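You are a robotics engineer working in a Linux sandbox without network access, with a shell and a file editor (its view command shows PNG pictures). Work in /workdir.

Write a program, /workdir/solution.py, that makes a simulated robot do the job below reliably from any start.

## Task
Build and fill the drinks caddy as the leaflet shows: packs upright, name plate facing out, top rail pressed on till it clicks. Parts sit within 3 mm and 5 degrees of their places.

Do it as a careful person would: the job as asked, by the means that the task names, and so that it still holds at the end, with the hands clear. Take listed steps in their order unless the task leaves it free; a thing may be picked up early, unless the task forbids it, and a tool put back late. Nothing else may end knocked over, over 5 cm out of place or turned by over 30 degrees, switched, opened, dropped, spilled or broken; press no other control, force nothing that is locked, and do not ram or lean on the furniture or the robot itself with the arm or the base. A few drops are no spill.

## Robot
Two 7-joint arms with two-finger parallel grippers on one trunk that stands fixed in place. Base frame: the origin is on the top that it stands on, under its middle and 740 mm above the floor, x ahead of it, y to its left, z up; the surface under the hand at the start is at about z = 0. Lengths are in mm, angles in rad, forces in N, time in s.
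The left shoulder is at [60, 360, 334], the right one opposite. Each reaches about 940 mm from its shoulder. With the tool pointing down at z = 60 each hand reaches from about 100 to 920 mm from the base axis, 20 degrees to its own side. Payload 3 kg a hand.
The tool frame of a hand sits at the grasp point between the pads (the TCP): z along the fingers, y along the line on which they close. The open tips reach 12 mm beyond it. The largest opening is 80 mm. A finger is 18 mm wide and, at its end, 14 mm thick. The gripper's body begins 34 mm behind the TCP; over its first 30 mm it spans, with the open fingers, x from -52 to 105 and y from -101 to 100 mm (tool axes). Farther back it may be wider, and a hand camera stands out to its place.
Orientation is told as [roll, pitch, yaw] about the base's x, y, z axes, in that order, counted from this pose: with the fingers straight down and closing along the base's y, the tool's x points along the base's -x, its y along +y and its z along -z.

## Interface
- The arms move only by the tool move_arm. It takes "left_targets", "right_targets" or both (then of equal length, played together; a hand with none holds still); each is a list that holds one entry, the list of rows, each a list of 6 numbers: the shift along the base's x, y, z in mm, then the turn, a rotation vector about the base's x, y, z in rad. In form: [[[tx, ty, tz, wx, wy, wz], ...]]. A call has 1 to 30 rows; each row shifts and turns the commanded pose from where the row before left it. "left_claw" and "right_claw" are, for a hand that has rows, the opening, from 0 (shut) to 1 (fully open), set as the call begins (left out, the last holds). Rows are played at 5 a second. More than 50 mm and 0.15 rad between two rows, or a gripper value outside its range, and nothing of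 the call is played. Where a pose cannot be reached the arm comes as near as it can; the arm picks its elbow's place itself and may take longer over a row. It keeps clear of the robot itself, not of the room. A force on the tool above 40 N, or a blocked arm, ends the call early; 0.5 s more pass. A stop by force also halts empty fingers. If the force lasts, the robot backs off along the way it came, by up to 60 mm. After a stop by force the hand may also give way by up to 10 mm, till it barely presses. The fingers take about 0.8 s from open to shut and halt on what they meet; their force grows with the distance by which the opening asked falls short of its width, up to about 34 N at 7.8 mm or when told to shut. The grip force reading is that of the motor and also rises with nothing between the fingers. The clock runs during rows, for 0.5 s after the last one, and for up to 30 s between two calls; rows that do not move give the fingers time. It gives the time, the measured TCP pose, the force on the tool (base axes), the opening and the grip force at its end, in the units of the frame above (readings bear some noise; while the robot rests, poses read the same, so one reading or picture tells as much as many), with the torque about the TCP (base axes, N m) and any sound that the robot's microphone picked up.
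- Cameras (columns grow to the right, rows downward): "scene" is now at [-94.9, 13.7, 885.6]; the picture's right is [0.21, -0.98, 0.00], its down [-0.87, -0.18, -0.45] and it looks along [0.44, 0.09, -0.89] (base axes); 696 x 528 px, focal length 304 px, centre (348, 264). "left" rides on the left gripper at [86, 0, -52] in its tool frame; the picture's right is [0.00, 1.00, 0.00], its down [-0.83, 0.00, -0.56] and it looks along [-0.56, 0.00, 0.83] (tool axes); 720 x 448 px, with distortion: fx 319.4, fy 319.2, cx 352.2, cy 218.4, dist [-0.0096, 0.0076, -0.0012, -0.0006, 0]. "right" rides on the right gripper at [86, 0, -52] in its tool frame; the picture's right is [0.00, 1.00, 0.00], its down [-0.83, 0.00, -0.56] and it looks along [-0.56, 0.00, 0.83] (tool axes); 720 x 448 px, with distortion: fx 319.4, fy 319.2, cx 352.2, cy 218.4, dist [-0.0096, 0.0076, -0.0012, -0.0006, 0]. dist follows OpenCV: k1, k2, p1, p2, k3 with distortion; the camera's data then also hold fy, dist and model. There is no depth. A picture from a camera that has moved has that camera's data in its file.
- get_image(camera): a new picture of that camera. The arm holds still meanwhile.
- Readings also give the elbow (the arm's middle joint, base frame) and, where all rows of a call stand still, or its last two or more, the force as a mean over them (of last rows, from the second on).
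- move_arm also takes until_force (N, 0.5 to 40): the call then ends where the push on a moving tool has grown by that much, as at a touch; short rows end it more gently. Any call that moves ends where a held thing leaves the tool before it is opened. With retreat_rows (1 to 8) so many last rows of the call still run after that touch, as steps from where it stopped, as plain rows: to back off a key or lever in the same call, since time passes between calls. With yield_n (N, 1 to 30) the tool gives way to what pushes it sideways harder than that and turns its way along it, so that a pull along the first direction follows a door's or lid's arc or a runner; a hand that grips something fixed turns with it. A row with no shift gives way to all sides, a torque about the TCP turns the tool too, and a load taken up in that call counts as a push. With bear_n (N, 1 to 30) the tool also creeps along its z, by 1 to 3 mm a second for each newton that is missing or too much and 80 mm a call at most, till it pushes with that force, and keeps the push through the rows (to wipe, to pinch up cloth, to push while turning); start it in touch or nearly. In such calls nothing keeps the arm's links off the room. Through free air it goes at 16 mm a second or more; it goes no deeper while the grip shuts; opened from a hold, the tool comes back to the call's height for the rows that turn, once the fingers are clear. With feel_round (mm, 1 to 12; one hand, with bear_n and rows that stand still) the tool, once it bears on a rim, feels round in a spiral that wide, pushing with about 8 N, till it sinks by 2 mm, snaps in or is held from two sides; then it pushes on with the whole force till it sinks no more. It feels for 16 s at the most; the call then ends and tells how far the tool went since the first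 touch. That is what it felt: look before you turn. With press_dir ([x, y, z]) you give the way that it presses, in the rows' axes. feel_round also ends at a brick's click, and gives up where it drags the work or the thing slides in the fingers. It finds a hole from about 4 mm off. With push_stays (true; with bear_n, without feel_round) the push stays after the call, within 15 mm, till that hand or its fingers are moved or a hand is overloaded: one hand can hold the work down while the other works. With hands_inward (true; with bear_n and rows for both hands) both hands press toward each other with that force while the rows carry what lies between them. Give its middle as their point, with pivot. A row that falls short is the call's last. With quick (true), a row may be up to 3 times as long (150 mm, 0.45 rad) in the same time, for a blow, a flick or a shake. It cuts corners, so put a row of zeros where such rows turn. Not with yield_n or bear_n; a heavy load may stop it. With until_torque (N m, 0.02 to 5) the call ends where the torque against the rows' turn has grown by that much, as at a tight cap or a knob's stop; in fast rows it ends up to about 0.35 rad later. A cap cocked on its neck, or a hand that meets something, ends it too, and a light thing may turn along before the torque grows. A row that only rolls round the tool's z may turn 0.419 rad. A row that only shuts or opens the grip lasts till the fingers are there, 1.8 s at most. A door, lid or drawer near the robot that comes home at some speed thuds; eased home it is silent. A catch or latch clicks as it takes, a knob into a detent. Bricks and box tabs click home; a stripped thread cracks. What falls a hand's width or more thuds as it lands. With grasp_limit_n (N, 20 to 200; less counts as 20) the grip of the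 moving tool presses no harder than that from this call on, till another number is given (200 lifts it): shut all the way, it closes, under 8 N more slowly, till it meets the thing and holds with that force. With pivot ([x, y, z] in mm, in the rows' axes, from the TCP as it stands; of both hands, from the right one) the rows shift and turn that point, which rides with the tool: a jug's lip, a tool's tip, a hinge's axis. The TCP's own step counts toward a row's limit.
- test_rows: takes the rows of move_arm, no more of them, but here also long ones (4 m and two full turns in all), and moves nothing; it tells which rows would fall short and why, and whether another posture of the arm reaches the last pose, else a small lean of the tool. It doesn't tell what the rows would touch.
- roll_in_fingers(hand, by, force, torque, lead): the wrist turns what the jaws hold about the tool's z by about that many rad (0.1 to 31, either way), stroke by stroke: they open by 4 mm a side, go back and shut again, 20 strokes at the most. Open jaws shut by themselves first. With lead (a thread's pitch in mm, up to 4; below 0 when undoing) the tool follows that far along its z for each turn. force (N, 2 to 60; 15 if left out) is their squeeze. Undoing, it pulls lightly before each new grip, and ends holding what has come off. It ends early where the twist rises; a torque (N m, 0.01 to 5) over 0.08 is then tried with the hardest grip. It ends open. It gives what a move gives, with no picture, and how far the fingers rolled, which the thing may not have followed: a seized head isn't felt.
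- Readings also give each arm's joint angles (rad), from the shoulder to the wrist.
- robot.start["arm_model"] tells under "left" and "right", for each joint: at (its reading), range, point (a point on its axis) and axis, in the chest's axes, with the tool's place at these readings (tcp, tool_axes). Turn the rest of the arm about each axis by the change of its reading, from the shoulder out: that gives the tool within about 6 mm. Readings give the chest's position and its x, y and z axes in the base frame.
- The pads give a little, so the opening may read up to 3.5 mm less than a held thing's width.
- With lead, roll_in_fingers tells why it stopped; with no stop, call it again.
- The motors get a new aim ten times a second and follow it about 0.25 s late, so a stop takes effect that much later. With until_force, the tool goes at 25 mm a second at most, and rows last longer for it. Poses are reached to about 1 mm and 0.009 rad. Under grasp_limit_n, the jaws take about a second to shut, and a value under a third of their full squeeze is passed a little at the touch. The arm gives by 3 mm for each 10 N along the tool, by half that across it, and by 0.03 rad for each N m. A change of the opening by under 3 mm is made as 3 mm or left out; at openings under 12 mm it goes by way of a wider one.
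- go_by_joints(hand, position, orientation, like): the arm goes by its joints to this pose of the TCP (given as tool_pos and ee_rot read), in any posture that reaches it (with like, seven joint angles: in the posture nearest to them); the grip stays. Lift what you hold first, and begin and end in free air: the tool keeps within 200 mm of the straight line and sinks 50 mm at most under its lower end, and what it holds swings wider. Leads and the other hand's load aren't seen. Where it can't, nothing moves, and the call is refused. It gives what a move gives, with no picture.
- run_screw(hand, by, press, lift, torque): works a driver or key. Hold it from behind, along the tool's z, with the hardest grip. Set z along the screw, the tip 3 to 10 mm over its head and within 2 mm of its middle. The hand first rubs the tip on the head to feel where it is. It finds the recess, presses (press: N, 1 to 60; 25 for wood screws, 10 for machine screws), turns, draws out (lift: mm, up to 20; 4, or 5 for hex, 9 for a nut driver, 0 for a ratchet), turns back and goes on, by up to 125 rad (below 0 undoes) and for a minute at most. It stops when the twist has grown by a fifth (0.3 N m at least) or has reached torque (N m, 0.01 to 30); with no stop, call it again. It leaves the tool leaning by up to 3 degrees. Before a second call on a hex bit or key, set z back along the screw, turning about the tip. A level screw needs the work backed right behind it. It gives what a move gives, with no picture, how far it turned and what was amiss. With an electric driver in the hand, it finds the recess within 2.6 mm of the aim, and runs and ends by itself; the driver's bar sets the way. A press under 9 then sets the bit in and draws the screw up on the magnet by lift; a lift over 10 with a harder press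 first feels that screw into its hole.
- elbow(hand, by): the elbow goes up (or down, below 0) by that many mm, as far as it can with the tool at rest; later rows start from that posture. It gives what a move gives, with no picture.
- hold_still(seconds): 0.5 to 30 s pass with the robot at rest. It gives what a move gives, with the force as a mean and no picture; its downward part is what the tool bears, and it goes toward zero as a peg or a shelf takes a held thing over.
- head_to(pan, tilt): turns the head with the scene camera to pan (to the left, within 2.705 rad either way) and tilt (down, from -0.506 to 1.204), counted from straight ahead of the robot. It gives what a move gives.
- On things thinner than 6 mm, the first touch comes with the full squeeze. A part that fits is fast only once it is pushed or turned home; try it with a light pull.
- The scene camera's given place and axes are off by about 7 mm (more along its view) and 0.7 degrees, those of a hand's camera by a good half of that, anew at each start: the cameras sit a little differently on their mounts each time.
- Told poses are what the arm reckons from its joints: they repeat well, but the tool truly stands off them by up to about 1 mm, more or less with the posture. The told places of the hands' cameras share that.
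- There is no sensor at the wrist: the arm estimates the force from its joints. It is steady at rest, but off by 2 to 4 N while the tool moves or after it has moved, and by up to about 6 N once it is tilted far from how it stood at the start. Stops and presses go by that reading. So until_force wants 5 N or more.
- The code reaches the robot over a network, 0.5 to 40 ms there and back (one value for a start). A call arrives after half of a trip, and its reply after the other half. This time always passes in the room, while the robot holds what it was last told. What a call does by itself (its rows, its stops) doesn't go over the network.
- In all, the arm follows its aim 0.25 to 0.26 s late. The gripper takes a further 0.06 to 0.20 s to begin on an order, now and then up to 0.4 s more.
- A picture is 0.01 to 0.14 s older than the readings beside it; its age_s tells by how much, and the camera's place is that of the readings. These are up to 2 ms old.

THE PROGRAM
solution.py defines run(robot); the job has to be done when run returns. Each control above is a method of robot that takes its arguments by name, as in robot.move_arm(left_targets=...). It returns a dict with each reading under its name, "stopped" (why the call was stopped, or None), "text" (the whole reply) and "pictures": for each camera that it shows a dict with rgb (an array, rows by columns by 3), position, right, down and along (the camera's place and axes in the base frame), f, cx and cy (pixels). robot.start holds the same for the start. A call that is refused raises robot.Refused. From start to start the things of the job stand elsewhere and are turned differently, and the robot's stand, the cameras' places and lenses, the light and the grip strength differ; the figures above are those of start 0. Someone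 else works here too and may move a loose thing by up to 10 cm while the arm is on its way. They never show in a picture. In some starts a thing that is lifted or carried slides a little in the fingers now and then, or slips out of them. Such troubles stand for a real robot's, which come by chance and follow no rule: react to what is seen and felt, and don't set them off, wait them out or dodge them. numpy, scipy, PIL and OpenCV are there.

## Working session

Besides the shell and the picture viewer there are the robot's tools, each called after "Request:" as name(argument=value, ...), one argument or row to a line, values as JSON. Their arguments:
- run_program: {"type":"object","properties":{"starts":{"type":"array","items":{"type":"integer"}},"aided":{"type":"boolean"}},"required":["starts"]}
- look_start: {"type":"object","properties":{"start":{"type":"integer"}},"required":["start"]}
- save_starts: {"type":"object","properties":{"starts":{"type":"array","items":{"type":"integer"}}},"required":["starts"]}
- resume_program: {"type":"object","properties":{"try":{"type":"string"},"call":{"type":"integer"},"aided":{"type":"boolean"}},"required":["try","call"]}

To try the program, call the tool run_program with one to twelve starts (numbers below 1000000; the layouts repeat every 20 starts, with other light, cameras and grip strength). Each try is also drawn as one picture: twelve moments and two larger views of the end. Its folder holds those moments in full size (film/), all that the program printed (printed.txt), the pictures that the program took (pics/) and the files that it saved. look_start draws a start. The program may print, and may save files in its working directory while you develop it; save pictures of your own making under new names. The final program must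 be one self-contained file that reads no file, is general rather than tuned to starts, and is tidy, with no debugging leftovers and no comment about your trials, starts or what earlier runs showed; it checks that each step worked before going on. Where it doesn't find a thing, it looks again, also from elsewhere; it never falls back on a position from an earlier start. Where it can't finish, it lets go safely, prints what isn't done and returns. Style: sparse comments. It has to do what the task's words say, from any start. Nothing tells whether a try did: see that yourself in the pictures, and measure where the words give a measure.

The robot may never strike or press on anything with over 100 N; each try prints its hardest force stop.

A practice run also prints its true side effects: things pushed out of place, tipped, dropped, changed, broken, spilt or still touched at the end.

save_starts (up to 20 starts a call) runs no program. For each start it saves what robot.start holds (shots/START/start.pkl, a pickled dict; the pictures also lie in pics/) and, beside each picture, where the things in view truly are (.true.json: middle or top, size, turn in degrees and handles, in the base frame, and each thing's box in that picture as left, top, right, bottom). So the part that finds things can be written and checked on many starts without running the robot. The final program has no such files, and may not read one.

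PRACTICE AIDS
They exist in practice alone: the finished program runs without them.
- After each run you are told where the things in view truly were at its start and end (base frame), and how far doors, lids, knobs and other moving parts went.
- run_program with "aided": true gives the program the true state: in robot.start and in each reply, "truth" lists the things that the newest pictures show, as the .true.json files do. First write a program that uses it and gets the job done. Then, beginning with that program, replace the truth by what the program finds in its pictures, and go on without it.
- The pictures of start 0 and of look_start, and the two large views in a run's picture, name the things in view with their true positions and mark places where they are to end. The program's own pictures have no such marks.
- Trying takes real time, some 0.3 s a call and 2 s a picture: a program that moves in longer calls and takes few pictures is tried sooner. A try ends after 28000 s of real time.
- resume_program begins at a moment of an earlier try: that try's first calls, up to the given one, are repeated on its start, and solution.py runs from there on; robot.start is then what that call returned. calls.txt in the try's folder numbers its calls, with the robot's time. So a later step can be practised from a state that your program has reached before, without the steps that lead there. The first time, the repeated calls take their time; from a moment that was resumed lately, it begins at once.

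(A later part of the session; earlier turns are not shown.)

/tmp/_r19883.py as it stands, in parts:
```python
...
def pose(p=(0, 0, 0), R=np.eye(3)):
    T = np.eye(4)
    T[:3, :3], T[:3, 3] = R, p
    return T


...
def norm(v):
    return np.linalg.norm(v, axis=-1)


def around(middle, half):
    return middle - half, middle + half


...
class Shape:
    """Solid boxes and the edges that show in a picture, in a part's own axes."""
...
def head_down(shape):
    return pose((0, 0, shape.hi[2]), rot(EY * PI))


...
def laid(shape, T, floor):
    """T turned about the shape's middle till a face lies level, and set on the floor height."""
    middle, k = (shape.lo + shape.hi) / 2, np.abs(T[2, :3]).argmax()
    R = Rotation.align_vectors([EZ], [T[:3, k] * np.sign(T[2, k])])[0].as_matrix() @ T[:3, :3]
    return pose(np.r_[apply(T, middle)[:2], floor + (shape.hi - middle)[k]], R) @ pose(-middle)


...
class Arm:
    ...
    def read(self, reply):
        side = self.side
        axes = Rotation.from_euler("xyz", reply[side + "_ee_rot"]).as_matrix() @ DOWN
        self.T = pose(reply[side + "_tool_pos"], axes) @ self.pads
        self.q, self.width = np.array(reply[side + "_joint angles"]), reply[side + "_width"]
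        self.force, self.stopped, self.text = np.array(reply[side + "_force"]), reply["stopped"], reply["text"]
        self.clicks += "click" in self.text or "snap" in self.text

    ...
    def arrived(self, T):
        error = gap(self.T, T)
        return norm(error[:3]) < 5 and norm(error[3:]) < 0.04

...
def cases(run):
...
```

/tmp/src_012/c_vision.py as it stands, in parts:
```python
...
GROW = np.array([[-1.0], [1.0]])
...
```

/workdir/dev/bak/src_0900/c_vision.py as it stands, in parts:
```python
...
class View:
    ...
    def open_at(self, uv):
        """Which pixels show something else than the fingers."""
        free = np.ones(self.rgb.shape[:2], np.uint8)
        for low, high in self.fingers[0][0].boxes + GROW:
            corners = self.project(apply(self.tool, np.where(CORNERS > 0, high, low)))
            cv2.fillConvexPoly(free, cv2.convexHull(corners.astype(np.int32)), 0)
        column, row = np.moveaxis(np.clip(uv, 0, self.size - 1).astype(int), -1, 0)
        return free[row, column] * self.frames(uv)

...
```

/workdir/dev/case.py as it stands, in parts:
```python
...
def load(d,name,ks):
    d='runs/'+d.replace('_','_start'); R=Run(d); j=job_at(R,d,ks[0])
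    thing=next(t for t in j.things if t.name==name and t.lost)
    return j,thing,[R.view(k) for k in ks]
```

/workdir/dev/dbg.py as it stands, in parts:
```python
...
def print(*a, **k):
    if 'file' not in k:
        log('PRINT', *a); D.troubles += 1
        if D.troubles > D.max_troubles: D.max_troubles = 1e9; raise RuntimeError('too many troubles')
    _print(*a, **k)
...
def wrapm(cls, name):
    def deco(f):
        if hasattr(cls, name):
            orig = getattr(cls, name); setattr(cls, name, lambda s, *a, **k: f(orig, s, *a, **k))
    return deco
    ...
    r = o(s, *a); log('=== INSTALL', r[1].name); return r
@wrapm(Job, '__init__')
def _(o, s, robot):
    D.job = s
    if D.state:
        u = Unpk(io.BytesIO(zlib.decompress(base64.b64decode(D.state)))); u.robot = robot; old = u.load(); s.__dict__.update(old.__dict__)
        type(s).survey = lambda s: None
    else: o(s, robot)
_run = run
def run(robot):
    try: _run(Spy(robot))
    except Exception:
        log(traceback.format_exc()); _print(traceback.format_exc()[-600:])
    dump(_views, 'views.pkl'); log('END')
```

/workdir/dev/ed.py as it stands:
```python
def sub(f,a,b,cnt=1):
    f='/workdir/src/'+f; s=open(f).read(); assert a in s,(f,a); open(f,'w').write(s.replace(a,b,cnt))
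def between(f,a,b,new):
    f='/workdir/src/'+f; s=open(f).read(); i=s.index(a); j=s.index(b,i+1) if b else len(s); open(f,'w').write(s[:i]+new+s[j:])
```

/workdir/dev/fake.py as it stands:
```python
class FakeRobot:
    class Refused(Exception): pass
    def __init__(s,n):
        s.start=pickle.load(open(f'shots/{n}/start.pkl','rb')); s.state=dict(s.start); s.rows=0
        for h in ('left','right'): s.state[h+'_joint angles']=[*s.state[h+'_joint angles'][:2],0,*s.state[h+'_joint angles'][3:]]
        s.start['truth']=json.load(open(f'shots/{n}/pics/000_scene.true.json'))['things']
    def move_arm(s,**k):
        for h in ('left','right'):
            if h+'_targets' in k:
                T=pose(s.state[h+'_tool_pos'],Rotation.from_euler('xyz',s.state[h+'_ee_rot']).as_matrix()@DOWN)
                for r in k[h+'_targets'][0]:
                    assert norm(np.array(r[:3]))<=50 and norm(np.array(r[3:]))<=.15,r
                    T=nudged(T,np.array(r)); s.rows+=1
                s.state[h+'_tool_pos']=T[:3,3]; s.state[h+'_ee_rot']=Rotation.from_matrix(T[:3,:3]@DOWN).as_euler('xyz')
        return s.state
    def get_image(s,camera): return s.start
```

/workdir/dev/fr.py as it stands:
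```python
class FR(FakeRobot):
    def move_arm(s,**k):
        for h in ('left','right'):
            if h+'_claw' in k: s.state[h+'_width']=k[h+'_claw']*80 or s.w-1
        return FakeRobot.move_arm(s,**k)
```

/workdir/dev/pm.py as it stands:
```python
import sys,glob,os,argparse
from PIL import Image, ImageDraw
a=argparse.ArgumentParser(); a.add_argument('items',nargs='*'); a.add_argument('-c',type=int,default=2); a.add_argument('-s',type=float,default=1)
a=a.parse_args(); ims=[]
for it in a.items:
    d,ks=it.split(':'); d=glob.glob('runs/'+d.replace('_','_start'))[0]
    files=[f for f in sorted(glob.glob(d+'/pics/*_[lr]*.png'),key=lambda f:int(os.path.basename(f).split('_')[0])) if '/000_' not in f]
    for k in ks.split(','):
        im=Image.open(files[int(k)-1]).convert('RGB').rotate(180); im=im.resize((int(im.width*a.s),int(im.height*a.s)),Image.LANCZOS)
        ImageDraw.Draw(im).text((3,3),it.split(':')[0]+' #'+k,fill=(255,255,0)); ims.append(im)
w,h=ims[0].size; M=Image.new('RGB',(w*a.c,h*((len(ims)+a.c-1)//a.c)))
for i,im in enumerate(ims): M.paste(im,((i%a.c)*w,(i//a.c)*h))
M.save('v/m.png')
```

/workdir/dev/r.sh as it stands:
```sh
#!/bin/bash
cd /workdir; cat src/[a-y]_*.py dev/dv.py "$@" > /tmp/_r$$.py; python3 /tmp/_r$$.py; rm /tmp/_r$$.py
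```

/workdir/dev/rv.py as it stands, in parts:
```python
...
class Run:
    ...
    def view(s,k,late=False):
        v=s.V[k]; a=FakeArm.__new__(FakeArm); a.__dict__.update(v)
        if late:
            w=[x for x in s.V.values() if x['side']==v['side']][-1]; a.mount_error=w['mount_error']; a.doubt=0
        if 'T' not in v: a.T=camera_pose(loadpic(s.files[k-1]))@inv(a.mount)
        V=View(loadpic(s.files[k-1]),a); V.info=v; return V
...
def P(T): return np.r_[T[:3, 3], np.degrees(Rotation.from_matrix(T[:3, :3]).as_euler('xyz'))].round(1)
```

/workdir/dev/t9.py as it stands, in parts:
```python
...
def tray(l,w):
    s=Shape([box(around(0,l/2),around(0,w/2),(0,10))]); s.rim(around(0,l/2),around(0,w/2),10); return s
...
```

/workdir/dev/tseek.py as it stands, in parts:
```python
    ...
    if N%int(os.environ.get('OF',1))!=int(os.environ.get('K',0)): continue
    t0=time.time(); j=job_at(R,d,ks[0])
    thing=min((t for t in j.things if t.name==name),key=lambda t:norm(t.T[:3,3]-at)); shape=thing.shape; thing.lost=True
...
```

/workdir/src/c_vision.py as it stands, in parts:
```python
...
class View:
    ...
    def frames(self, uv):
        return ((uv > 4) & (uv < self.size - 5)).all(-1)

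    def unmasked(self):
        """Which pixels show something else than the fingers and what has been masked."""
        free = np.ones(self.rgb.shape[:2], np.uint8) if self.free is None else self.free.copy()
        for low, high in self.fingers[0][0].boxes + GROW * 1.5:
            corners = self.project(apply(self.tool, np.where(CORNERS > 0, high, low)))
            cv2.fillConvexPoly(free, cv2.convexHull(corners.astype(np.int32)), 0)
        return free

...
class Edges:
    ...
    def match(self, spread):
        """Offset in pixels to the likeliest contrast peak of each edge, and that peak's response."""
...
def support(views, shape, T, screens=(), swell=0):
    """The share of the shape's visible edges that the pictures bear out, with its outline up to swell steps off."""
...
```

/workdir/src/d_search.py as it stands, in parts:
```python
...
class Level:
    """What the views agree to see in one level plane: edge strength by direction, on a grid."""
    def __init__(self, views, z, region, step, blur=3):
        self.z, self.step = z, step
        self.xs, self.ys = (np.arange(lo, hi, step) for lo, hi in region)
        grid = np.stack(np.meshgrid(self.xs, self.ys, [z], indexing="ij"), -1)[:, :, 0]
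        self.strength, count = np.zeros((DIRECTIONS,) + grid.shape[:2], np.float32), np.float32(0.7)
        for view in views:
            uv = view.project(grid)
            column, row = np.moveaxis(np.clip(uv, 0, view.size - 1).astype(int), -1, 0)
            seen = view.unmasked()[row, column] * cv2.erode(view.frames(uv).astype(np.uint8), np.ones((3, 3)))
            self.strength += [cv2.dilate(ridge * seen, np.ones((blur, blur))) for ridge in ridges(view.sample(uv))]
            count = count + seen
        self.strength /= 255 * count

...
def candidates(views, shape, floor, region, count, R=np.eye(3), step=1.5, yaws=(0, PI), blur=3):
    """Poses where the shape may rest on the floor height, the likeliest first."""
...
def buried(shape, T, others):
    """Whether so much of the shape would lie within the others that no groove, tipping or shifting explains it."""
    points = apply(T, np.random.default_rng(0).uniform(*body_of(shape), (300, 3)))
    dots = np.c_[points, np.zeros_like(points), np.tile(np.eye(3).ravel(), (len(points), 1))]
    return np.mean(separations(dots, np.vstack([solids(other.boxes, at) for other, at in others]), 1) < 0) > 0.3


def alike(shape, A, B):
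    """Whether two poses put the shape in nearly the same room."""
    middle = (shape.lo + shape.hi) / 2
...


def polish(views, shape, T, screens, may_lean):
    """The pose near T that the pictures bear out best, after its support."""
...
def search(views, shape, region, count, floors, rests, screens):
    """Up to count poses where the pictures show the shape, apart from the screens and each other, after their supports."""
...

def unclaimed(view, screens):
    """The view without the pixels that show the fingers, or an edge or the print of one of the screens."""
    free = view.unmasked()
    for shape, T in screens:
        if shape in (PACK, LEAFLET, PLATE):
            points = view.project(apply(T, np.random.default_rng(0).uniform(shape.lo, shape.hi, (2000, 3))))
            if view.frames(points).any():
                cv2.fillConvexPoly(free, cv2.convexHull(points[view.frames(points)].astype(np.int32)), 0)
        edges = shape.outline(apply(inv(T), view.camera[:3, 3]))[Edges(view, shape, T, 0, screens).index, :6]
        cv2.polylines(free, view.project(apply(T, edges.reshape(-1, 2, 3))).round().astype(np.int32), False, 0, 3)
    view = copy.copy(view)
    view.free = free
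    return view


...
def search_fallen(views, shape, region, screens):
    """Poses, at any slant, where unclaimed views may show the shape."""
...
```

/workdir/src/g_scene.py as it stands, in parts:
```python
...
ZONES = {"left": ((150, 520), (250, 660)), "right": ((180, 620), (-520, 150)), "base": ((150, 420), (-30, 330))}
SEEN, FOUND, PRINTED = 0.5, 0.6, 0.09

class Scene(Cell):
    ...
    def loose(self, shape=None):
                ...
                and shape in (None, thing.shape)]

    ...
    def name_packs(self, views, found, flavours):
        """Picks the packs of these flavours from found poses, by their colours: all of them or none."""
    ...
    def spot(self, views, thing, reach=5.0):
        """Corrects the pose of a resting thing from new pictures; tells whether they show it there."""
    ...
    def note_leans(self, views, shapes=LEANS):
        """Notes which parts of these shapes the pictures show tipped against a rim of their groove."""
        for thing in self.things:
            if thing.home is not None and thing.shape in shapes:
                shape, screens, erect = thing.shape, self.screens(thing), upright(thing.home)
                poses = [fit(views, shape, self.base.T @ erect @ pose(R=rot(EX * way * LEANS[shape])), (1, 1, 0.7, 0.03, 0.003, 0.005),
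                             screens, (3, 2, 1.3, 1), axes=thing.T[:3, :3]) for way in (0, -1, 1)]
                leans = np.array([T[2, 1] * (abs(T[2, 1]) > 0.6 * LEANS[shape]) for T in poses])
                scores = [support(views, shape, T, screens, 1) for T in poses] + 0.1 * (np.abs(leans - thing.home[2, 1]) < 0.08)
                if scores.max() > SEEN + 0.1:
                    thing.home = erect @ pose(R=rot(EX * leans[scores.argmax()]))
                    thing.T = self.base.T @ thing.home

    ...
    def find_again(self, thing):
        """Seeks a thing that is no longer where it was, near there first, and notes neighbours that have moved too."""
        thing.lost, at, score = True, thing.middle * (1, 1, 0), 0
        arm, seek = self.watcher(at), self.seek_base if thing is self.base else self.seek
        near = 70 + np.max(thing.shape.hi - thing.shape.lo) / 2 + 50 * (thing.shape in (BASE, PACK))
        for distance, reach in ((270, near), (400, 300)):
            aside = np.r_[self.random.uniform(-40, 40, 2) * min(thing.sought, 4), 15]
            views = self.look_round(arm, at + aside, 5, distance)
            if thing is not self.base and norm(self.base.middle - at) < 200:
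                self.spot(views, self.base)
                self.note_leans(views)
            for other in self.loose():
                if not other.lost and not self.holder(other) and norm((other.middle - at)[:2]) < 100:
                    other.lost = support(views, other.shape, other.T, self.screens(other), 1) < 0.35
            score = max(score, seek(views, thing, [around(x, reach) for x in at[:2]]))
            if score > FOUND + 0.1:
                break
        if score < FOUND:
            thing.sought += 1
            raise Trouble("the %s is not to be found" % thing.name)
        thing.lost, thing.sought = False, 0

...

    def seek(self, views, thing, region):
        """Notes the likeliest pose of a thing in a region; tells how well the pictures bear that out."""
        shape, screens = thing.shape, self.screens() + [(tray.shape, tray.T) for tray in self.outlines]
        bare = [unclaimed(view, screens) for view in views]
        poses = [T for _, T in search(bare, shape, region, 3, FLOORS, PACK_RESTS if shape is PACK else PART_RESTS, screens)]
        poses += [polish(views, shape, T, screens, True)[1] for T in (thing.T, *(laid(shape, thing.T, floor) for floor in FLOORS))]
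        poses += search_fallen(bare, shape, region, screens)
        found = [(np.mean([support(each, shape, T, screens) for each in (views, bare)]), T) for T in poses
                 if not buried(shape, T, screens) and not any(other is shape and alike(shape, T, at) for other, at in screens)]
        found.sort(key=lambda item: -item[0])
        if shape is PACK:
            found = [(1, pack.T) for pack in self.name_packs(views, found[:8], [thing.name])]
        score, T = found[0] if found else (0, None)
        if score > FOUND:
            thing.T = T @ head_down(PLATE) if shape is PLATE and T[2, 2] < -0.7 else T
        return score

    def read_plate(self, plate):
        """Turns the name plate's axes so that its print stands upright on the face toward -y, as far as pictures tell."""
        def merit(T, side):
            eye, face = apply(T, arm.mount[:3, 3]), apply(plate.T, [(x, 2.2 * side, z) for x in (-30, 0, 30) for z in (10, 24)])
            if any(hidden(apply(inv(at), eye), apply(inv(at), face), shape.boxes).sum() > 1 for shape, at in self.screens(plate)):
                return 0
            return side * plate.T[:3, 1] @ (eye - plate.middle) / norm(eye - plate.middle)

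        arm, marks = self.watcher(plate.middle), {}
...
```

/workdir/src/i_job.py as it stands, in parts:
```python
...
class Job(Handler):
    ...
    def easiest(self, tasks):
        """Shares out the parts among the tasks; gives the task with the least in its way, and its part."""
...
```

```bash
cd /workdir && for s in 125 132 137 139 129; do echo == $s; grep -n "DROPPED\|PRINT\|=== INSTALL\|found again" runs/027_start$s/log.txt | cut -c1-170 | awk 'NR<=26'; ls runs/027_start$s | grep state_ | tr '\n' ' '; echo; done | cut -c1-200 | grep -v "test drop" | head -130
```

```text
== 125
80:[61 117s r426] PRINT Looking again: a name plate is missing
136:[90 202s r610] === INSTALL name plate
189:[113 285s r747] DROPPED name plate 9 of 20 [ 297.4  -42.5  184.1   -0.1   34.3 -109.5] on base [ -9.7 146.9 184.3  -0.1  34.3  47.8]
206:[125 304s r827] found again [361.8  32.7  11.8  82.2  12.6 -96.7]  lost: []
207:[125 304s r852] === INSTALL name plate
331:[180 458s r1189] === INSTALL long side
395:[207 521s r1294] === INSTALL long side
416:[215 541s r1331] DROPPED long side 11 of 17 [323.7 189.4 185.8  -0.7   0.9  50. ] on base [-122.3  -57.   185.6   -0.7    0.9 -152.5]
444:[232 571s r1728] found again [359.3 136.8  21.3  93.8   3.7  69.4]  lost: []
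445:[232 571s r1748] === INSTALL long side
532:[272 697s r1989] === INSTALL middle wall
552:[280 712s r2014] DROPPED middle wall 13 of 15 [232.6  89.5 140.8   0.1   0.1  22.5] on base [   0.6    0.   140.6    0.1    0.1 -179.9]
587:[305 785s r3069] PRINT Trying again: the middle wall is not to be found
615:[327 856s r4315] PRINT Trying again: the middle wall is not to be found
639:[347 958s r5074] PRINT Trying again: the middle wall is not to be found
667:[369 1057s r5377] PRINT Trying again: the middle wall is not to be found
691:[389 1152s r5715] PRINT Trying again: the middle wall is not to be found
715:[409 1250s r6048] PRINT Trying again: the middle wall is not to be found
740:    log('FIND AGAIN', thing.name, P(thing.T)); o(s, thing); log('found again', P(thing.T), nearest(thing), 'lost:', [t.name for t in s.things if t.lost]); overlay('ag
state_0090.pkl state_0125.pkl state_0180.pkl state_0207.pkl state_0232.pkl state_0272.pkl 
== 132
82:[51 99s r422] === INSTALL name plate
164:[88 215s r632] DROPPED name plate 15 of 41 [431.  -22.1 193.5 -13.4  37.8  40.5] on base [-115.2  259.3  194.2  -13.4   37.8 -158.9]
191:[105 246s r731] found again [ 440.9   -5.5   94.6  -90.1   -0.  -144.9]  lost: []
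192:[105 246s r740] === INSTALL name plate
199:[107 281s r854] PRINT Trying again: no grip suits the malt
200:[107 281s r871] === INSTALL name plate
207:[109 306s r999] PRINT Trying again: no grip suits the malt
208:[109 306s r1010] === INSTALL name plate
215:[111 331s r1133] PRINT Trying again: no grip suits the malt
216:[111 331s r1152] === INSTALL name plate
223:[113 358s r1267] PRINT Trying again: no grip suits the malt
224:[113 358s r1285] === INSTALL name plate
319:[156 490s r1526] === INSTALL long side
378:[181 541s r1601] === INSTALL long side
432:[203 581s r1675] === INSTALL middle wall
456:[213 599s r1699] DROPPED middle wall 10 of 15 [321.1 263.  145.7  -0.4  -3.6  37.6] on base [-108.2  -45.3  145.6   -0.4   -3.6 -161.9]
493:[239 667s r2596] PRINT Trying again: the middle wall is not to be found
529:[265 763s r3755] PRINT Trying again: the middle wall is not to be found
565:[291 848s r4794] PRINT Trying again: the middle wall is not to be found
601:[317 956s r5233] PRINT Trying again: the middle wall is not to be found
637:[343 1061s r5551] PRINT Trying again: the middle wall is not to be found
673:[369 1167s r5919] PRINT Trying again: the middle wall is not to be found
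713:    log('FIND AGAIN', thing.name, P(thing.T)); o(s, thing); log('found again', P(thing.T), nearest(thing), 'lost:', [t.name for t in s.things if t.lost]); overlay('ag
state_0051.pkl state_0105.pkl state_0107.pkl state_0109.pkl state_0111.pkl state_0113.pkl state_0156.pkl state_0181.pkl state_0203.pkl 
== 137
89:[55 106s r416] === INSTALL name plate
179:[93 217s r590] === INSTALL long side
240:[119 277s r682] === INSTALL long side
295:[142 326s r763] === INSTALL middle wall
315:[150 341s r791] DROPPED middle wall 5 of 17 [380.  416.4 164.3  -0.2  -0.3  75.4] on base [ -78.2 -258.8  164.5   -0.2   -0.3 -103.8]
332:[162 357s r1279] found again [382.9 417.3  10.    0.   -0.1  76.3]  lost: []
333:[162 357s r1280] === INSTALL middle wall
384:[183 429s r1635] === INSTALL divider
425:[199 484s r1878] === INSTALL divider
482:[223 557s r2026] === INSTALL divider
529:[242 607s r2224] === INSTALL divider
586:[267 687s r2432] DROPPED divider 6 of 12 [223.7  90.5 208.    0.3   0.   89.3] on base [ 72.   69.3 208.1   0.3   0.  -90.1]
611:[283 718s r2715] found again [221.8  68.3  53.6   9.9  89.9 -82.3]  lost: []
612:[283 718s r2729] === INSTALL divider
661:[303 788s r2814] === INSTALL divider
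663:[303 788s r2875] PRINT Trying again: no grip suits the divider
664:[303 788s r2880] === INSTALL divider
666:[303 788s r2947] PRINT Trying again: no grip suits the divider
667:[303 788s r2953] === INSTALL divider
669:[303 788s r3011] PRINT Trying again: no grip suits the divider
670:[303 788s r3016] === INSTALL divider
672:[303 788s r3068] PRINT Trying again: no grip suits the divider
673:[303 788s r3073] === INSTALL divider
675:[303 788s r3123] PRINT Trying again: no grip suits the divider
state_0055.pkl state_0093.pkl state_0119.pkl state_0142.pkl state_0162.pkl state_0183.pkl state_0199.pkl state_0223.pkl state_0242.pkl state_0283.pkl state_0303.pkl 
== 139
94:[57 108s r447] === INSTALL name plate
189:[97 232s r658] === INSTALL long side
247:[122 292s r763] === INSTALL long side
267:[130 311s r791] DROPPED long side 15 of 32 [360.4 389.1 189.7   1.   -4.7  16.3] on base [214.3 -30.1 189.6   1.   -4.7 -66.7]
288:[144 330s r1178] found again [ 332.9  316.3   45.9  146.7    0.1 -177.6]  lost: []
289:[144 330s r1188] === INSTALL long side
337:[176 438s r1970] PRINT Trying again: the long side is not to be found
375:[204 534s r2839] PRINT Trying again: the long side is not to be found
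413:[232 632s r3840] found again [238.8 491.3   4.1  90.    0.   92.9]  lost: []
414:[232 632s r3879] === INSTALL long side
416:[232 632s r4010] PRINT Trying again: no grip suits the long side
417:[232 632s r4038] === INSTALL long side
419:[232 632s r4158] PRINT Trying again: no grip suits the long side
420:[232 632s r4188] === INSTALL long side
422:[232 632s r4313] PRINT Trying again: no grip suits the long side
423:[232 632s r4329] === INSTALL long side
425:[232 632s r4451] PRINT Trying again: no grip suits the long side
426:[232 632s r4476] === INSTALL long side
428:[232 632s r4599] PRINT Trying again: no grip suits the long side
429:[232 632s r4636] === INSTALL long side
431:[232 632s r4733] PRINT Trying again: no grip suits the long side
432:[232 632s r4745] === INSTALL long side
434:[232 632s r4802] PRINT Trying again: no grip suits the long side
435:[232 632s r4808] === INSTALL long side
437:[232 632s r4837] PRINT Trying again: no grip suits the long side
state_0057.pkl state_0097.pkl state_0122.pkl state_0144.pkl state_0232.pkl 
== 129
82:[51 100s r399] === INSTALL name plate
174:[90 222s r592] === INSTALL long side
194:[98 245s r626] DROPPED long side 13 of 20 [334.1 347.4 172.2  -0.1  -0.4  37.7] on base [ -17.1 -133.4  171.9   -0.1   -0.4 -144.1]
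216:[112 265s r878] found again [ 317.3  363.3   58.5 -113.4  -16.2   47.5]  lost: []
217:[112 265s r933] === INSTALL long side
266:[132 335s r1037] === INSTALL long side
322:[168 424s r1853] found again [227.1 493.7   1.6  90.1   0.1  95.4]  lost: []
324:[168 424s r1905] PRINT Trying again: no grip suits the long side
325:[168 424s r1911] === INSTALL long side
327:[168 424s r1946] PRINT Trying again: no grip suits the long side
328:[168 424s r1950] === INSTALL long side
330:[168 424s r1994] PRINT Trying again: no grip suits the long side
331:[168 424s r2004] === INSTALL long side
333:[168 424s r2054] PRINT Trying again: no grip suits the long side
334:[168 424s r2066] === INSTALL long side
336:[168 424s r2240] PRINT Trying again: no grip suits the long side
337:[168 424s r2271] === INSTALL long side
339:[168 424s r2460] PRINT Trying again: no grip suits the long side
340:[168 424s r2495] === INSTALL long side
342:[168 424s r2651] PRINT Trying again: no grip suits the long side
343:[168 424s r2673] === INSTALL long side
345:[168 424s r2778] PRINT Trying again: no grip suits the long side
346:[168 424s r2787] === INSTALL long side
348:[168 424s r2904] PRINT Trying again: no grip suits the long side
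349:[168 424s r2925] === INSTALL long side
state_0051.pkl state_0090.pkl state_0112.pkl state_0132.pkl state_0168.pkl 
```

```bash
cd /workdir && cat > dev/multi.py <<'EOF'
# multi.py try:call:state:stop[:patch] ...  -> /tmp/cases.py  (cases are told apart by the tools' places)
import sys,re,base64,zlib
out=[]
for a in sys.argv[1:]:
    t,call,state,stop,*patch=a.split(':'); d='runs/'+t.replace('_','_start'); call=int(call)
    L=open(d+'/log.txt').read().split('\n')
    tm=[float(re.match(r'\[\d+ (\d+)s',l)[1]) for l in L if l.startswith('[%d '%call)][0]
    lost=[(m[1],[float(x) for x in m[2].split()]) for l in L if l.startswith('[%d '%call) for m in [re.search(r'FIND AGAIN (.*?) \[([^\]]*)\]',l)] if m][:1]
    out.append((tm,base64.b64encode(zlib.compress(open(d+'/state_%04d.pkl'%int(state),'rb').read())).decode(),eval(stop),lost if int(state)!=call else [],patch[0] if patch else '',call))
    print(t,tm,out[-1][2:])
open('/tmp/cases.py','w').write('CASES=%r\n'%out+'''
@wrapm(Job, '__init__')
def _(o, s, robot):
    tm, D.state, D.stop_after, lost, patch, call = min(CASES, key=lambda c: abs(c[0] - robot.start['time_s']))
    o(s, robot); s.random = np.random.default_rng(0); D.calls = call; D.patch = patch
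    for t in s.things: t.sought = 0
    for arm in s.arms.values():
        arm.read(robot.start)
        if lost: arm.aim, arm.opening = arm.T, arm.width
    if lost: s.parked = {a.side for a in s.arms.values() if a.arrived(a.berth)}
    for name, v in lost:
        c = [t for t in s.loose() if t.name == name]; t = c[0] if len(c) == 1 else s.easiest(s.todo[0])[1]
        t.T, t.lost = pose(v[:3], Rotation.from_euler('xyz', v[3:], degrees=True).as_matrix()), True
    log('CASE', tm, robot.start['time_s'], s.parked, lost)
''')
EOF
python3 dev/multi.py 027_125:280:272:2 027_132:213:203:2 027_137:303:303:1 027_139:144:144:1 027_129:112:112:2; cat /tmp/s0.txt /tmp/s1.txt; sed -n 275,283p runs/027_start125/calls.txt | cut -c1-200
```

```text
027_125 712.0 (2, [('middle wall', [232.6, 89.5, 140.8, 0.1, 0.1, 22.5])], '', 280)
027_132 599.0 (2, [('middle wall', [321.1, 263.0, 145.7, -0.4, -3.6, 37.6])], '', 213)
027_137 788.0 (1, [], '', 303)
027_139 330.0 (1, [], '', 144)
027_129 265.0 (2, [], '', 112)
start125 long side 59 44s 0.78 same  [('long s', 12)]
start126 middle wall 41 50s 0.82 same  [('long s', 11), ('name p', -9)]
start125 name plate 39 17s 0.90 same  
start125 middle wall 71 55s 0.83 NOT FOUND [238.0, 99.0, 20.0, 52.0, -2.0, 22.0] [('long s', 12), ('long s', 13)]
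start126 divider 62 21s 0.83 same  [('name p', -10)]
275 704.3 s move_arm
276 705.4 s move_arm
277 706.3 s move_arm
278 707.8 s move_arm
279 711.6 s move_arm
280 712.5 s move_arm
281 717.1 s move_arm
282 718.8 s go_by_joints
283 719.5 s move_arm
```

```bash
cd /workdir && for i in $(seq 56); do pgrep -f "/tmp/_r" >/dev/null || break; sleep 10; done; sort /tmp/s0.txt /tmp/s1.txt
```

```text
start125 long side 59 44s 0.78 same  [('long s', 12)]
start125 middle wall 71 55s 0.83 NOT FOUND [238.0, 99.0, 20.0, 52.0, -2.0, 22.0] [('long s', 12), ('long s', 13)]
start125 name plate 39 17s 0.90 same  
start126 berry 119 17s 1.00 same  
start126 divider 101 20s 0.34 DIFF was [243.0, 85.0, 18.0, 0.0, -0.0, 65.0]  [('name p', -5)]
start126 divider 62 21s 0.83 same  [('name p', -10)]
start126 divider 71 23s 0.76 DIFF was [263.0, 148.0, -1.0, 0.0, 0.0, 156.0] [243.0, 85.0, 19.0, -0.0, 0.0, 65.0] [('name p', 9)]
start126 divider 82 16s 0.79 same  
start126 middle wall 41 50s 0.82 same  [('long s', 11), ('name p', -9)]
start126 orange 141 14s 1.00 same  
start128 chai 105 17s 1.00 same  
start128 divider 73 22s 0.84 same  
start128 name plate 27 13s 0.88 same  
start129 long side 32 34s 0.78 same  
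start129 long side 43 40s 0.86 DIFF was [227.0, 494.0, 2.0, 90.0, 0.0, 95.0] [329.0, 360.0, 26.0, -91.0, -3.0, 44.0] 
start132 middle wall 55 36s 0.75 NOT FOUND [354.0, 270.0, 22.0, 41.0, 4.0, 46.0] [('long s', 13), ('long s', -11)]
start132 name plate 29 7s 0.61 DIFF was [441.0, -6.0, 95.0, -90.0, -0.0, -145.0] [311.0, -56.0, 19.0, -1.0, 1.0, 91.0] 
start133 cocoa 123 14s 1.00 same  
start133 divider 86 16s 0.83 same  [('name p', 7)]
start133 name plate 27 13s 0.78 same  
start133 name plate 38 12s 0.92 same  
start133 name plate 47 15s 0.88 same  
start134 divider 64 15s 0.87 same  
start134 long side 36 26s 0.79 same  
start134 middle wall 48 37s 0.84 same  
start135 middle wall 57 44s 0.78 same  [('long s', 11), ('long s', 12)]
start135 name plate 27 14s 0.88 same  
start135 name plate 33 14s 0.86 same  
start136 chai 103 13s 1.00 same  
start136 divider 63 19s 0.85 same  [('name p', 9)]
start136 divider 76 17s 0.87 same  [('name p', 9)]
start136 divider 84 15s 0.86 same  [('name p', 9)]
start136 divider 89 15s 0.84 same  [('name p', 9)]
start136 middle wall 40 45s 0.81 same  [('long s', 12), ('name p', 9)]
start136 orange 131 14s 1.00 same  [('name p', 10)]
start137 divider 63 21s 0.85 same  
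start137 middle wall 41 43s 0.75 same  
start138 chai 129 20s 1.00 same  [('name p', -10)]
start138 divider 110 23s 0.89 same  [('name p', -10)]
start138 divider 115 22s 0.85 same  [('name p', -10)]
start138 divider 76 22s 0.35 DIFF was [213.0, -107.0, 19.0, -110.0, 0.0, 76.0]  [('name p', -10)]
start138 divider 88 19s 0.82 same  
start138 divider 93 22s 0.89 same  [('name p', -10)]
start138 long side 39 35s 0.87 same  
start138 middle wall 55 51s 0.79 same  
start138 name plate 27 16s 0.86 same  
start138 top rail 60 33s 0.77 same  
start139 long side 37 38s 0.81 same  
start139 long side 44 39s 0.82 NOT FOUND [333.0, 315.0, 21.0, 104.0, -2.0, -177.0] 
```

```bash
cd /workdir && cat > /tmp/t5.py <<'EOF'
def mk(v): return pose(v[:3],Rotation.from_euler('xyz',v[3:],degrees=True).as_matrix())
for d,name,k,true in (('027_126','divider',101,[242.9,85.2,18.4,0,0,65.3]),('027_132','name plate',29,[440.9,-5.5,94.6,-90.1,0,-144.9])):
    j,thing,V=load(d,name,list(range(k,k+5))); shape=thing.shape; at=thing.middle*(1,1,0)
    if norm(j.base.middle-at)<200: j.spot(V,j.base); j.note_leans(V)
    screens=j.screens()+[(t.shape,t.T) for t in j.outlines]; U=[unclaimed(v,screens) for v in V]
    T=fit(V,shape,mk(true),ANYHOW,screens=screens)
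    print(P(T),support(V,shape,T),support(V,shape,T,screens),support(U,shape,T,screens),buried(shape,T,screens),[(P(t.T),t.lost) for t in j.things if t.shape is shape and alike(shape,T,t.T)])
    near=70+np.max(shape.hi-shape.lo)/2;region=[around(x,near) for x in at[:2]]
    for s,T in search(U,shape,region,3,FLOORS,PART_RESTS,screens): print('  L',s,P(T))
    for T in search_fallen(U,shape,region,screens)[:3]: print('  F',support(V,shape,T,screens),P(T))
    E=[(Shape(sh.boxes) ,T) for sh,T in screens]
    for (a,_),(b,_) in zip(E,screens): a.edges=b.edges; a.posts=b.posts
    U=[unclaimed(v,E) for v in V]
    for T in search_fallen(U,shape,region,screens)[:3]: print('  F edges only',support(V,shape,T,screens),P(T))
EOF
dev/r.sh dev/fake.py dev/fr.py dev/rv.py dev/case.py /tmp/t5.py 2>&1 | sed 's/np.float64//g; s/np.False_/F/g; s/np.True_/T/g'; python3 dev/pm.py 027_132:29,31 027_126:101,103
```

```text
[242.8  85.3  18.5   0.2  -0.2  65.3] 0.7269535370393142 0.8078464013873707 0.8186777418787875 False []
  L 0.24864407905546054 [198.2 120.9  19.1  -0.   -0.  156.1]
  L 0.11424923892942349 [229.7 115.7  21.4  90.    0.  152.4]
  F 0.3100594994204074 [292.2 235.5  43.4 135.7  -0.1 179.8]
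  F 0.2912863199853774 [312.  236.9  42.2 135.9   2.6 177.5]
  F 0.31060637452456696 [303.4 236.   43.  136.1   0.2 179.7]
  F edges only 0.31129871299453904 [297.4 235.6  43.3 135.7   0.1 179.8]
  F edges only 0.3248373158119596 [320.3 238.5  40.7 136.3   0.1 179.7]
  F edges only 0.2530913927777833 [303.7 269.    9.5 -44.7   2.5 177.2]
[ 440.9   -5.5   94.7  -90.2   -0.  -144.9] 0.8741229021647678 0.8741229021647678 0.8410591401825105 False []
  L 0.6746187457877018 [311.4 -55.6  19.1  -1.    1.1  91.4]
  L 0.3570700814950137 [569.1  20.   18.5   0.    0.   45.6]
  F 0.5594035556455351 [ 459.5  -35.5   84.4  100.1  -15.2 -146.4]
  F 0.5837447611250869 [ 459.5  -35.2   84.7   95.4  -14.3 -146.1]
  F edges only 0.8792818810790407 [ 440.9   -5.4   94.7  -90.5    0.  -144.9]
  F edges only 0.8792941783293622 [ 460.5  -33.2   94.4   89.5    0.  -144.9]
  F edges only 0.8794633265765562 [ 460.5  -33.2   94.4   89.5    0.  -144.9]
```

View /workdir/v/m.png

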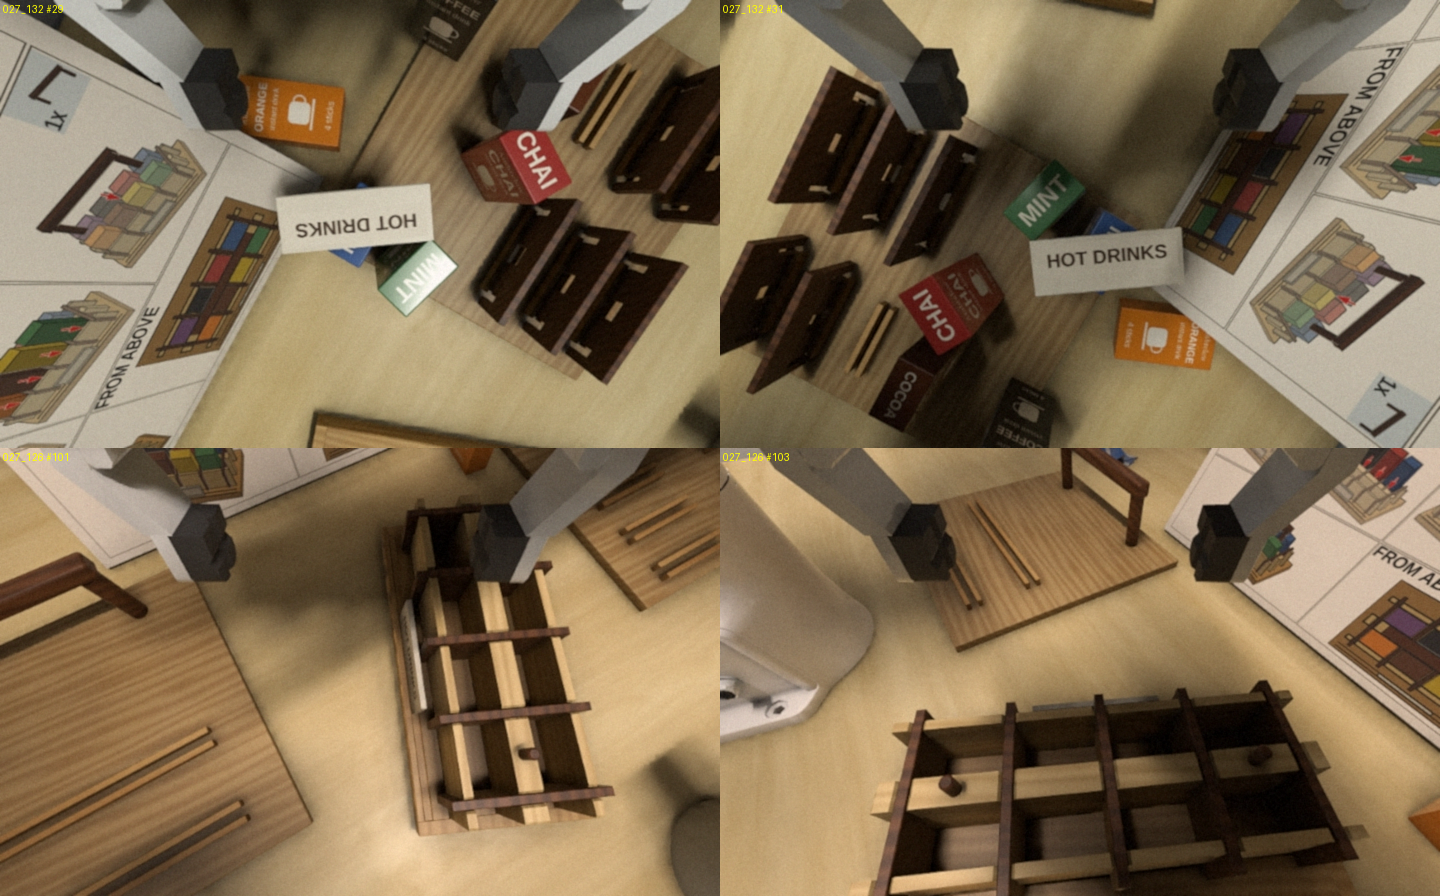

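```bash
cd /workdir && cat > /tmp/t5.py <<'EOF'
j,thing,V=load('027_126','divider',list(range(101,106))); shape=thing.shape; at=thing.middle*(1,1,0)
j.spot(V,j.base); j.note_leans(V)
screens=j.screens()+[(t.shape,t.T) for t in j.outlines]; U=[unclaimed(v,screens) for v in V]
region=[around(x,123) for x in at[:2]]; print(region)
for W in (V,U):
    c=candidates(W,shape,18.5,region,8)
    print([(P(inv(j.base.T)@T)[[0,1,5]].round().tolist(),round(support(W,shape,T),2),buried(shape,T,screens)) for T in c])
    c=[fit(W,shape,T,spreads=(3,2,1.3,1)) for T in c]
    print([(P(inv(j.base.T)@T)[[0,1,5]].round().tolist(),round(support(W,shape,T),2),buried(shape,T,screens)) for T in c])
L=Level(U,64.35,np.array(region)+(-53,53),1.5)
a=(L.strength.max(0)*255).clip(0,255).astype(np.uint8)
cv2.imwrite('v/m.png',np.hstack([cv2.resize(a,(448,448)),cv2.cvtColor(U[0].rgb.astype(np.uint8),cv2.COLOR_RGB2GRAY)*U[0].free]))
EOF
dev/r.sh dev/fake.py dev/fr.py dev/rv.py dev/case.py /tmp/t5.py 2>&1 | sed 's/np.float64//g; s/np.False_/F/g; s/np.True_/T/g'
```

```text
[((155.3913804006388), (401.3913804006388)), ((58.08354936537569), (304.0835493653757))]
[([55.0, -1.0, -87.0], (0.44), T), ([-0.0, -2.0, -92.0], (0.51), F), ([0.0, -43.0, 1.0], (0.4), T), ([56.0, 8.0, 6.0], (0.37), T), ([58.0, -43.0, 1.0], (0.38), T), ([56.0, -14.0, 1.0], (0.32), F), ([-2.0, -14.0, -87.0], (0.41), F), ([-56.0, -42.0, 1.0], (0.52), T)]
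[([56.0, 0.0, -90.0], (0.64), T), ([-0.0, -0.0, -90.0], (0.73), F), ([1.0, -41.0, -0.0], (0.6), T), ([57.0, 8.0, 4.0], (0.4), T), ([58.0, -41.0, 0.0], (0.62), T), ([56.0, -12.0, 1.0], (0.43), F), ([-1.0, -14.0, -88.0], (0.43), F), ([-56.0, -41.0, -0.0], (0.63), T)]
[([-56.0, 41.0, 1.0], (0.29), T), ([57.0, -12.0, 1.0], (0.3), F), ([56.0, -42.0, 1.0], (0.36), T), ([-2.0, -6.0, 1.0], (0.2), T), ([-1.0, -12.0, 1.0], (0.26), F), ([58.0, -6.0, 1.0], (0.26), T), ([2.0, -42.0, 1.0], (0.42), T), ([67.0, -42.0, 1.0], (0.35), T)]
[([-55.0, 41.0, 1.0], (0.36), T), ([56.0, -12.0, 0.0], (0.36), F), ([56.0, -42.0, -0.0], (0.36), T), ([-2.0, -5.0, 1.0], (0.25), T), ([0.0, -12.0, -0.0], (0.31), F), ([58.0, -7.0, 0.0], (0.31), T), ([2.0, -42.0, 0.0], (0.44), T), ([68.0, -42.0, -0.0], (0.29), T)]
```

View /workdir/v/m.png

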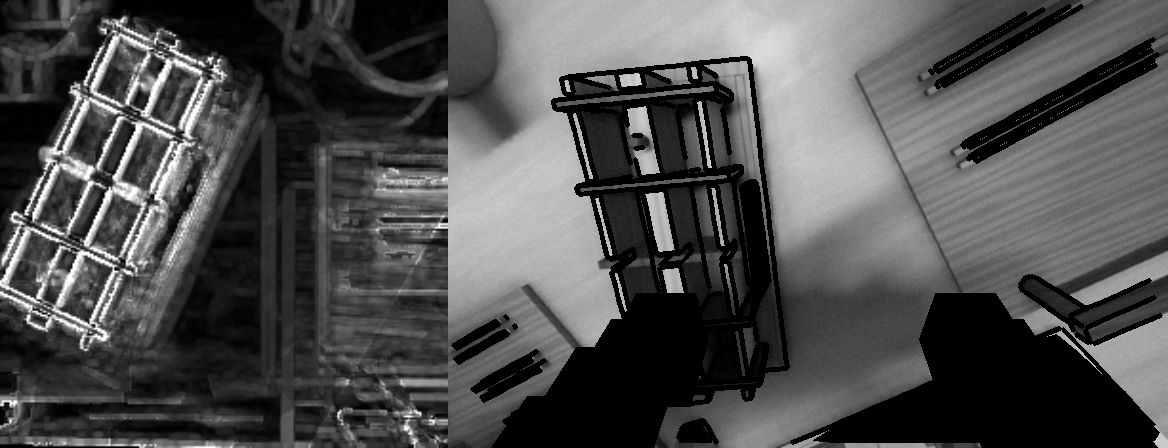

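```bash
cd /workdir && cat > /tmp/e.py <<'EOF'
from ed import *
sub('d_search.py', '''            seen = view.unmasked()[row, column] * cv2.erode(view.frames(uv).astype(np.uint8), np.ones((3, 3)))
''', '''            seen = cv2.erode(view.unmasked()[row, column] * view.frames(uv), np.ones((3, 3)))
''')
sub('d_search.py', "            count = count + seen\n", "            count = count + cv2.dilate(seen, np.ones((blur, blur)))\n")
sub('c_vision.py', "self.fingers[0][0].boxes + GROW * 1.5:", "self.fingers[0][0].boxes + GROW:")
sub('d_search.py', '''def unclaimed(view, screens):
    """The view without the pixels that show the fingers, or an edge or the print of one of the screens."""''', '''def unclaimed(view, screens, printed):
    """The view without the pixels that show the fingers, an edge of a screen or any of a screen with a printed shape."""''')
sub('d_search.py', "if shape in (PACK, LEAFLET, PLATE):", "if shape in printed:")
between('g_scene.py', "    def seek(self", "    def read_plate", '''    def seek(self, views, thing, region):
        """Notes the likeliest pose of a thing in a region; tells how well the pictures bear that out."""
        shape, screens = thing.shape, self.screens() + [(tray.shape, tray.T) for tray in self.outlines]
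        poses = [polish(views, shape, T, screens, True)[1] for T in (thing.T, *(laid(shape, thing.T, floor) for floor in FLOORS))]
        for printed in ((LEAFLET, PLATE, PACK), ()):
            bare = [unclaimed(view, screens, printed) for view in views]
            poses += [T for _, T in search(bare, shape, region, 3, FLOORS, PACK_RESTS if shape is PACK else PART_RESTS, screens)]
            poses += search_fallen(bare, shape, region, screens)
            found = [(np.mean([support(each, shape, T, screens) for each in (views, bare)]), T) for T in poses
                     if not buried(shape, T, screens) and not any(other is shape and alike(shape, T, at) for other, at in screens)]
            found.sort(key=lambda item: -item[0])
            if shape is PACK:
                found = [(1, pack.T) for pack in self.name_packs(views, found[:20], [thing.name])]
            score, T = found[0] if found else (0, None)
            if score > CERTAIN:
                break
        if score > FOUND:
            thing.T = T @ head_down(PLATE) if shape is PLATE and T[2, 2] < -0.7 else T
        return score

''')
sub('g_scene.py', "SEEN, FOUND, PRINTED = 0.5, 0.6, 0.09", "SEEN, FOUND, CERTAIN, PRINTED = 0.5, 0.6, 0.7, 0.09")
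sub('g_scene.py', "if score > FOUND + 0.1:", "if score > CERTAIN:")
sub('g_scene.py', "if scores.max() > SEEN + 0.1:", "if scores.max() > FOUND:")
sub('../dev/tseek.py', "    t0=time.time(); j=job_at", "    if os.environ.get('ONLY') and '%s:%d'%(d[-3:],ks[0]) not in os.environ['ONLY'].split(): continue\n    t0=time.time(); j=job_at")
EOF
PYTHONPATH=dev python3 /tmp/e.py
ONLY="126:101 126:71 132:29 138:76 138:129" dev/r.sh dev/fake.py dev/fr.py dev/rv.py dev/case.py dev/tseek.py > /tmp/s0.txt 2>&1 &
ONLY="133:27 136:131 137:63 134:36 126:141 138:60" dev/r.sh dev/fake.py dev/fr.py dev/rv.py dev/case.py dev/tseek.py > /tmp/s1.txt 2>&1; wait; cat /tmp/s0.txt /tmp/s1.txt; ls dev
```

```text
start126 divider 71 24s 0.77 DIFF was [263.0, 148.0, -1.0, 0.0, 0.0, 156.0] [243.0, 85.0, 19.0, 0.0, 0.0, 65.0] [('name p', 9)]
start126 divider 101 24s 0.83 same  [('name p', -5)]
start132 name plate 29 14s 0.87 same  
start138 divider 76 44s 0.66 DIFF was [213.0, -107.0, 19.0, -110.0, 0.0, 76.0] [215.0, -107.0, 4.0, -90.0, 0.0, 76.0] [('name p', -10)]
start138 chai 129 18s 1.00 same  [('name p', -10)]
start126 orange 141 20s 1.00 same  
start133 name plate 27 16s 0.78 same  
start134 long side 36 43s 0.79 same  
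start136 orange 131 23s 1.00 same  [('name p', 10)]
start137 divider 63 24s 0.85 same  
start138 top rail 60 28s 0.77 same  
bak
cal0.py
case.py
dbg.py
dr.sh
drop.py
drops.py
dry.py
dry0.py
ds.py
dv.py
ed.py
evb.py
evg.py
fake.py
fr.py
k1.py
kin0.py
lg.sh
m1.py
m2.py
m3.py
m4.py
md.sh
metro.py
mk.sh
mont.py
mot0.py
mot1.py
multi.py
om.py
pm.py
probe.py
r.sh
run_survey.py
rv.py
slip.py
slip2.py
t1.py
t2.py
t3.py
t4.py
t5.py
t6.py
t7.py
t8.py
t9.py
tfall.py
tplan.py
tseek.py
ttip.py
vis0.py
```

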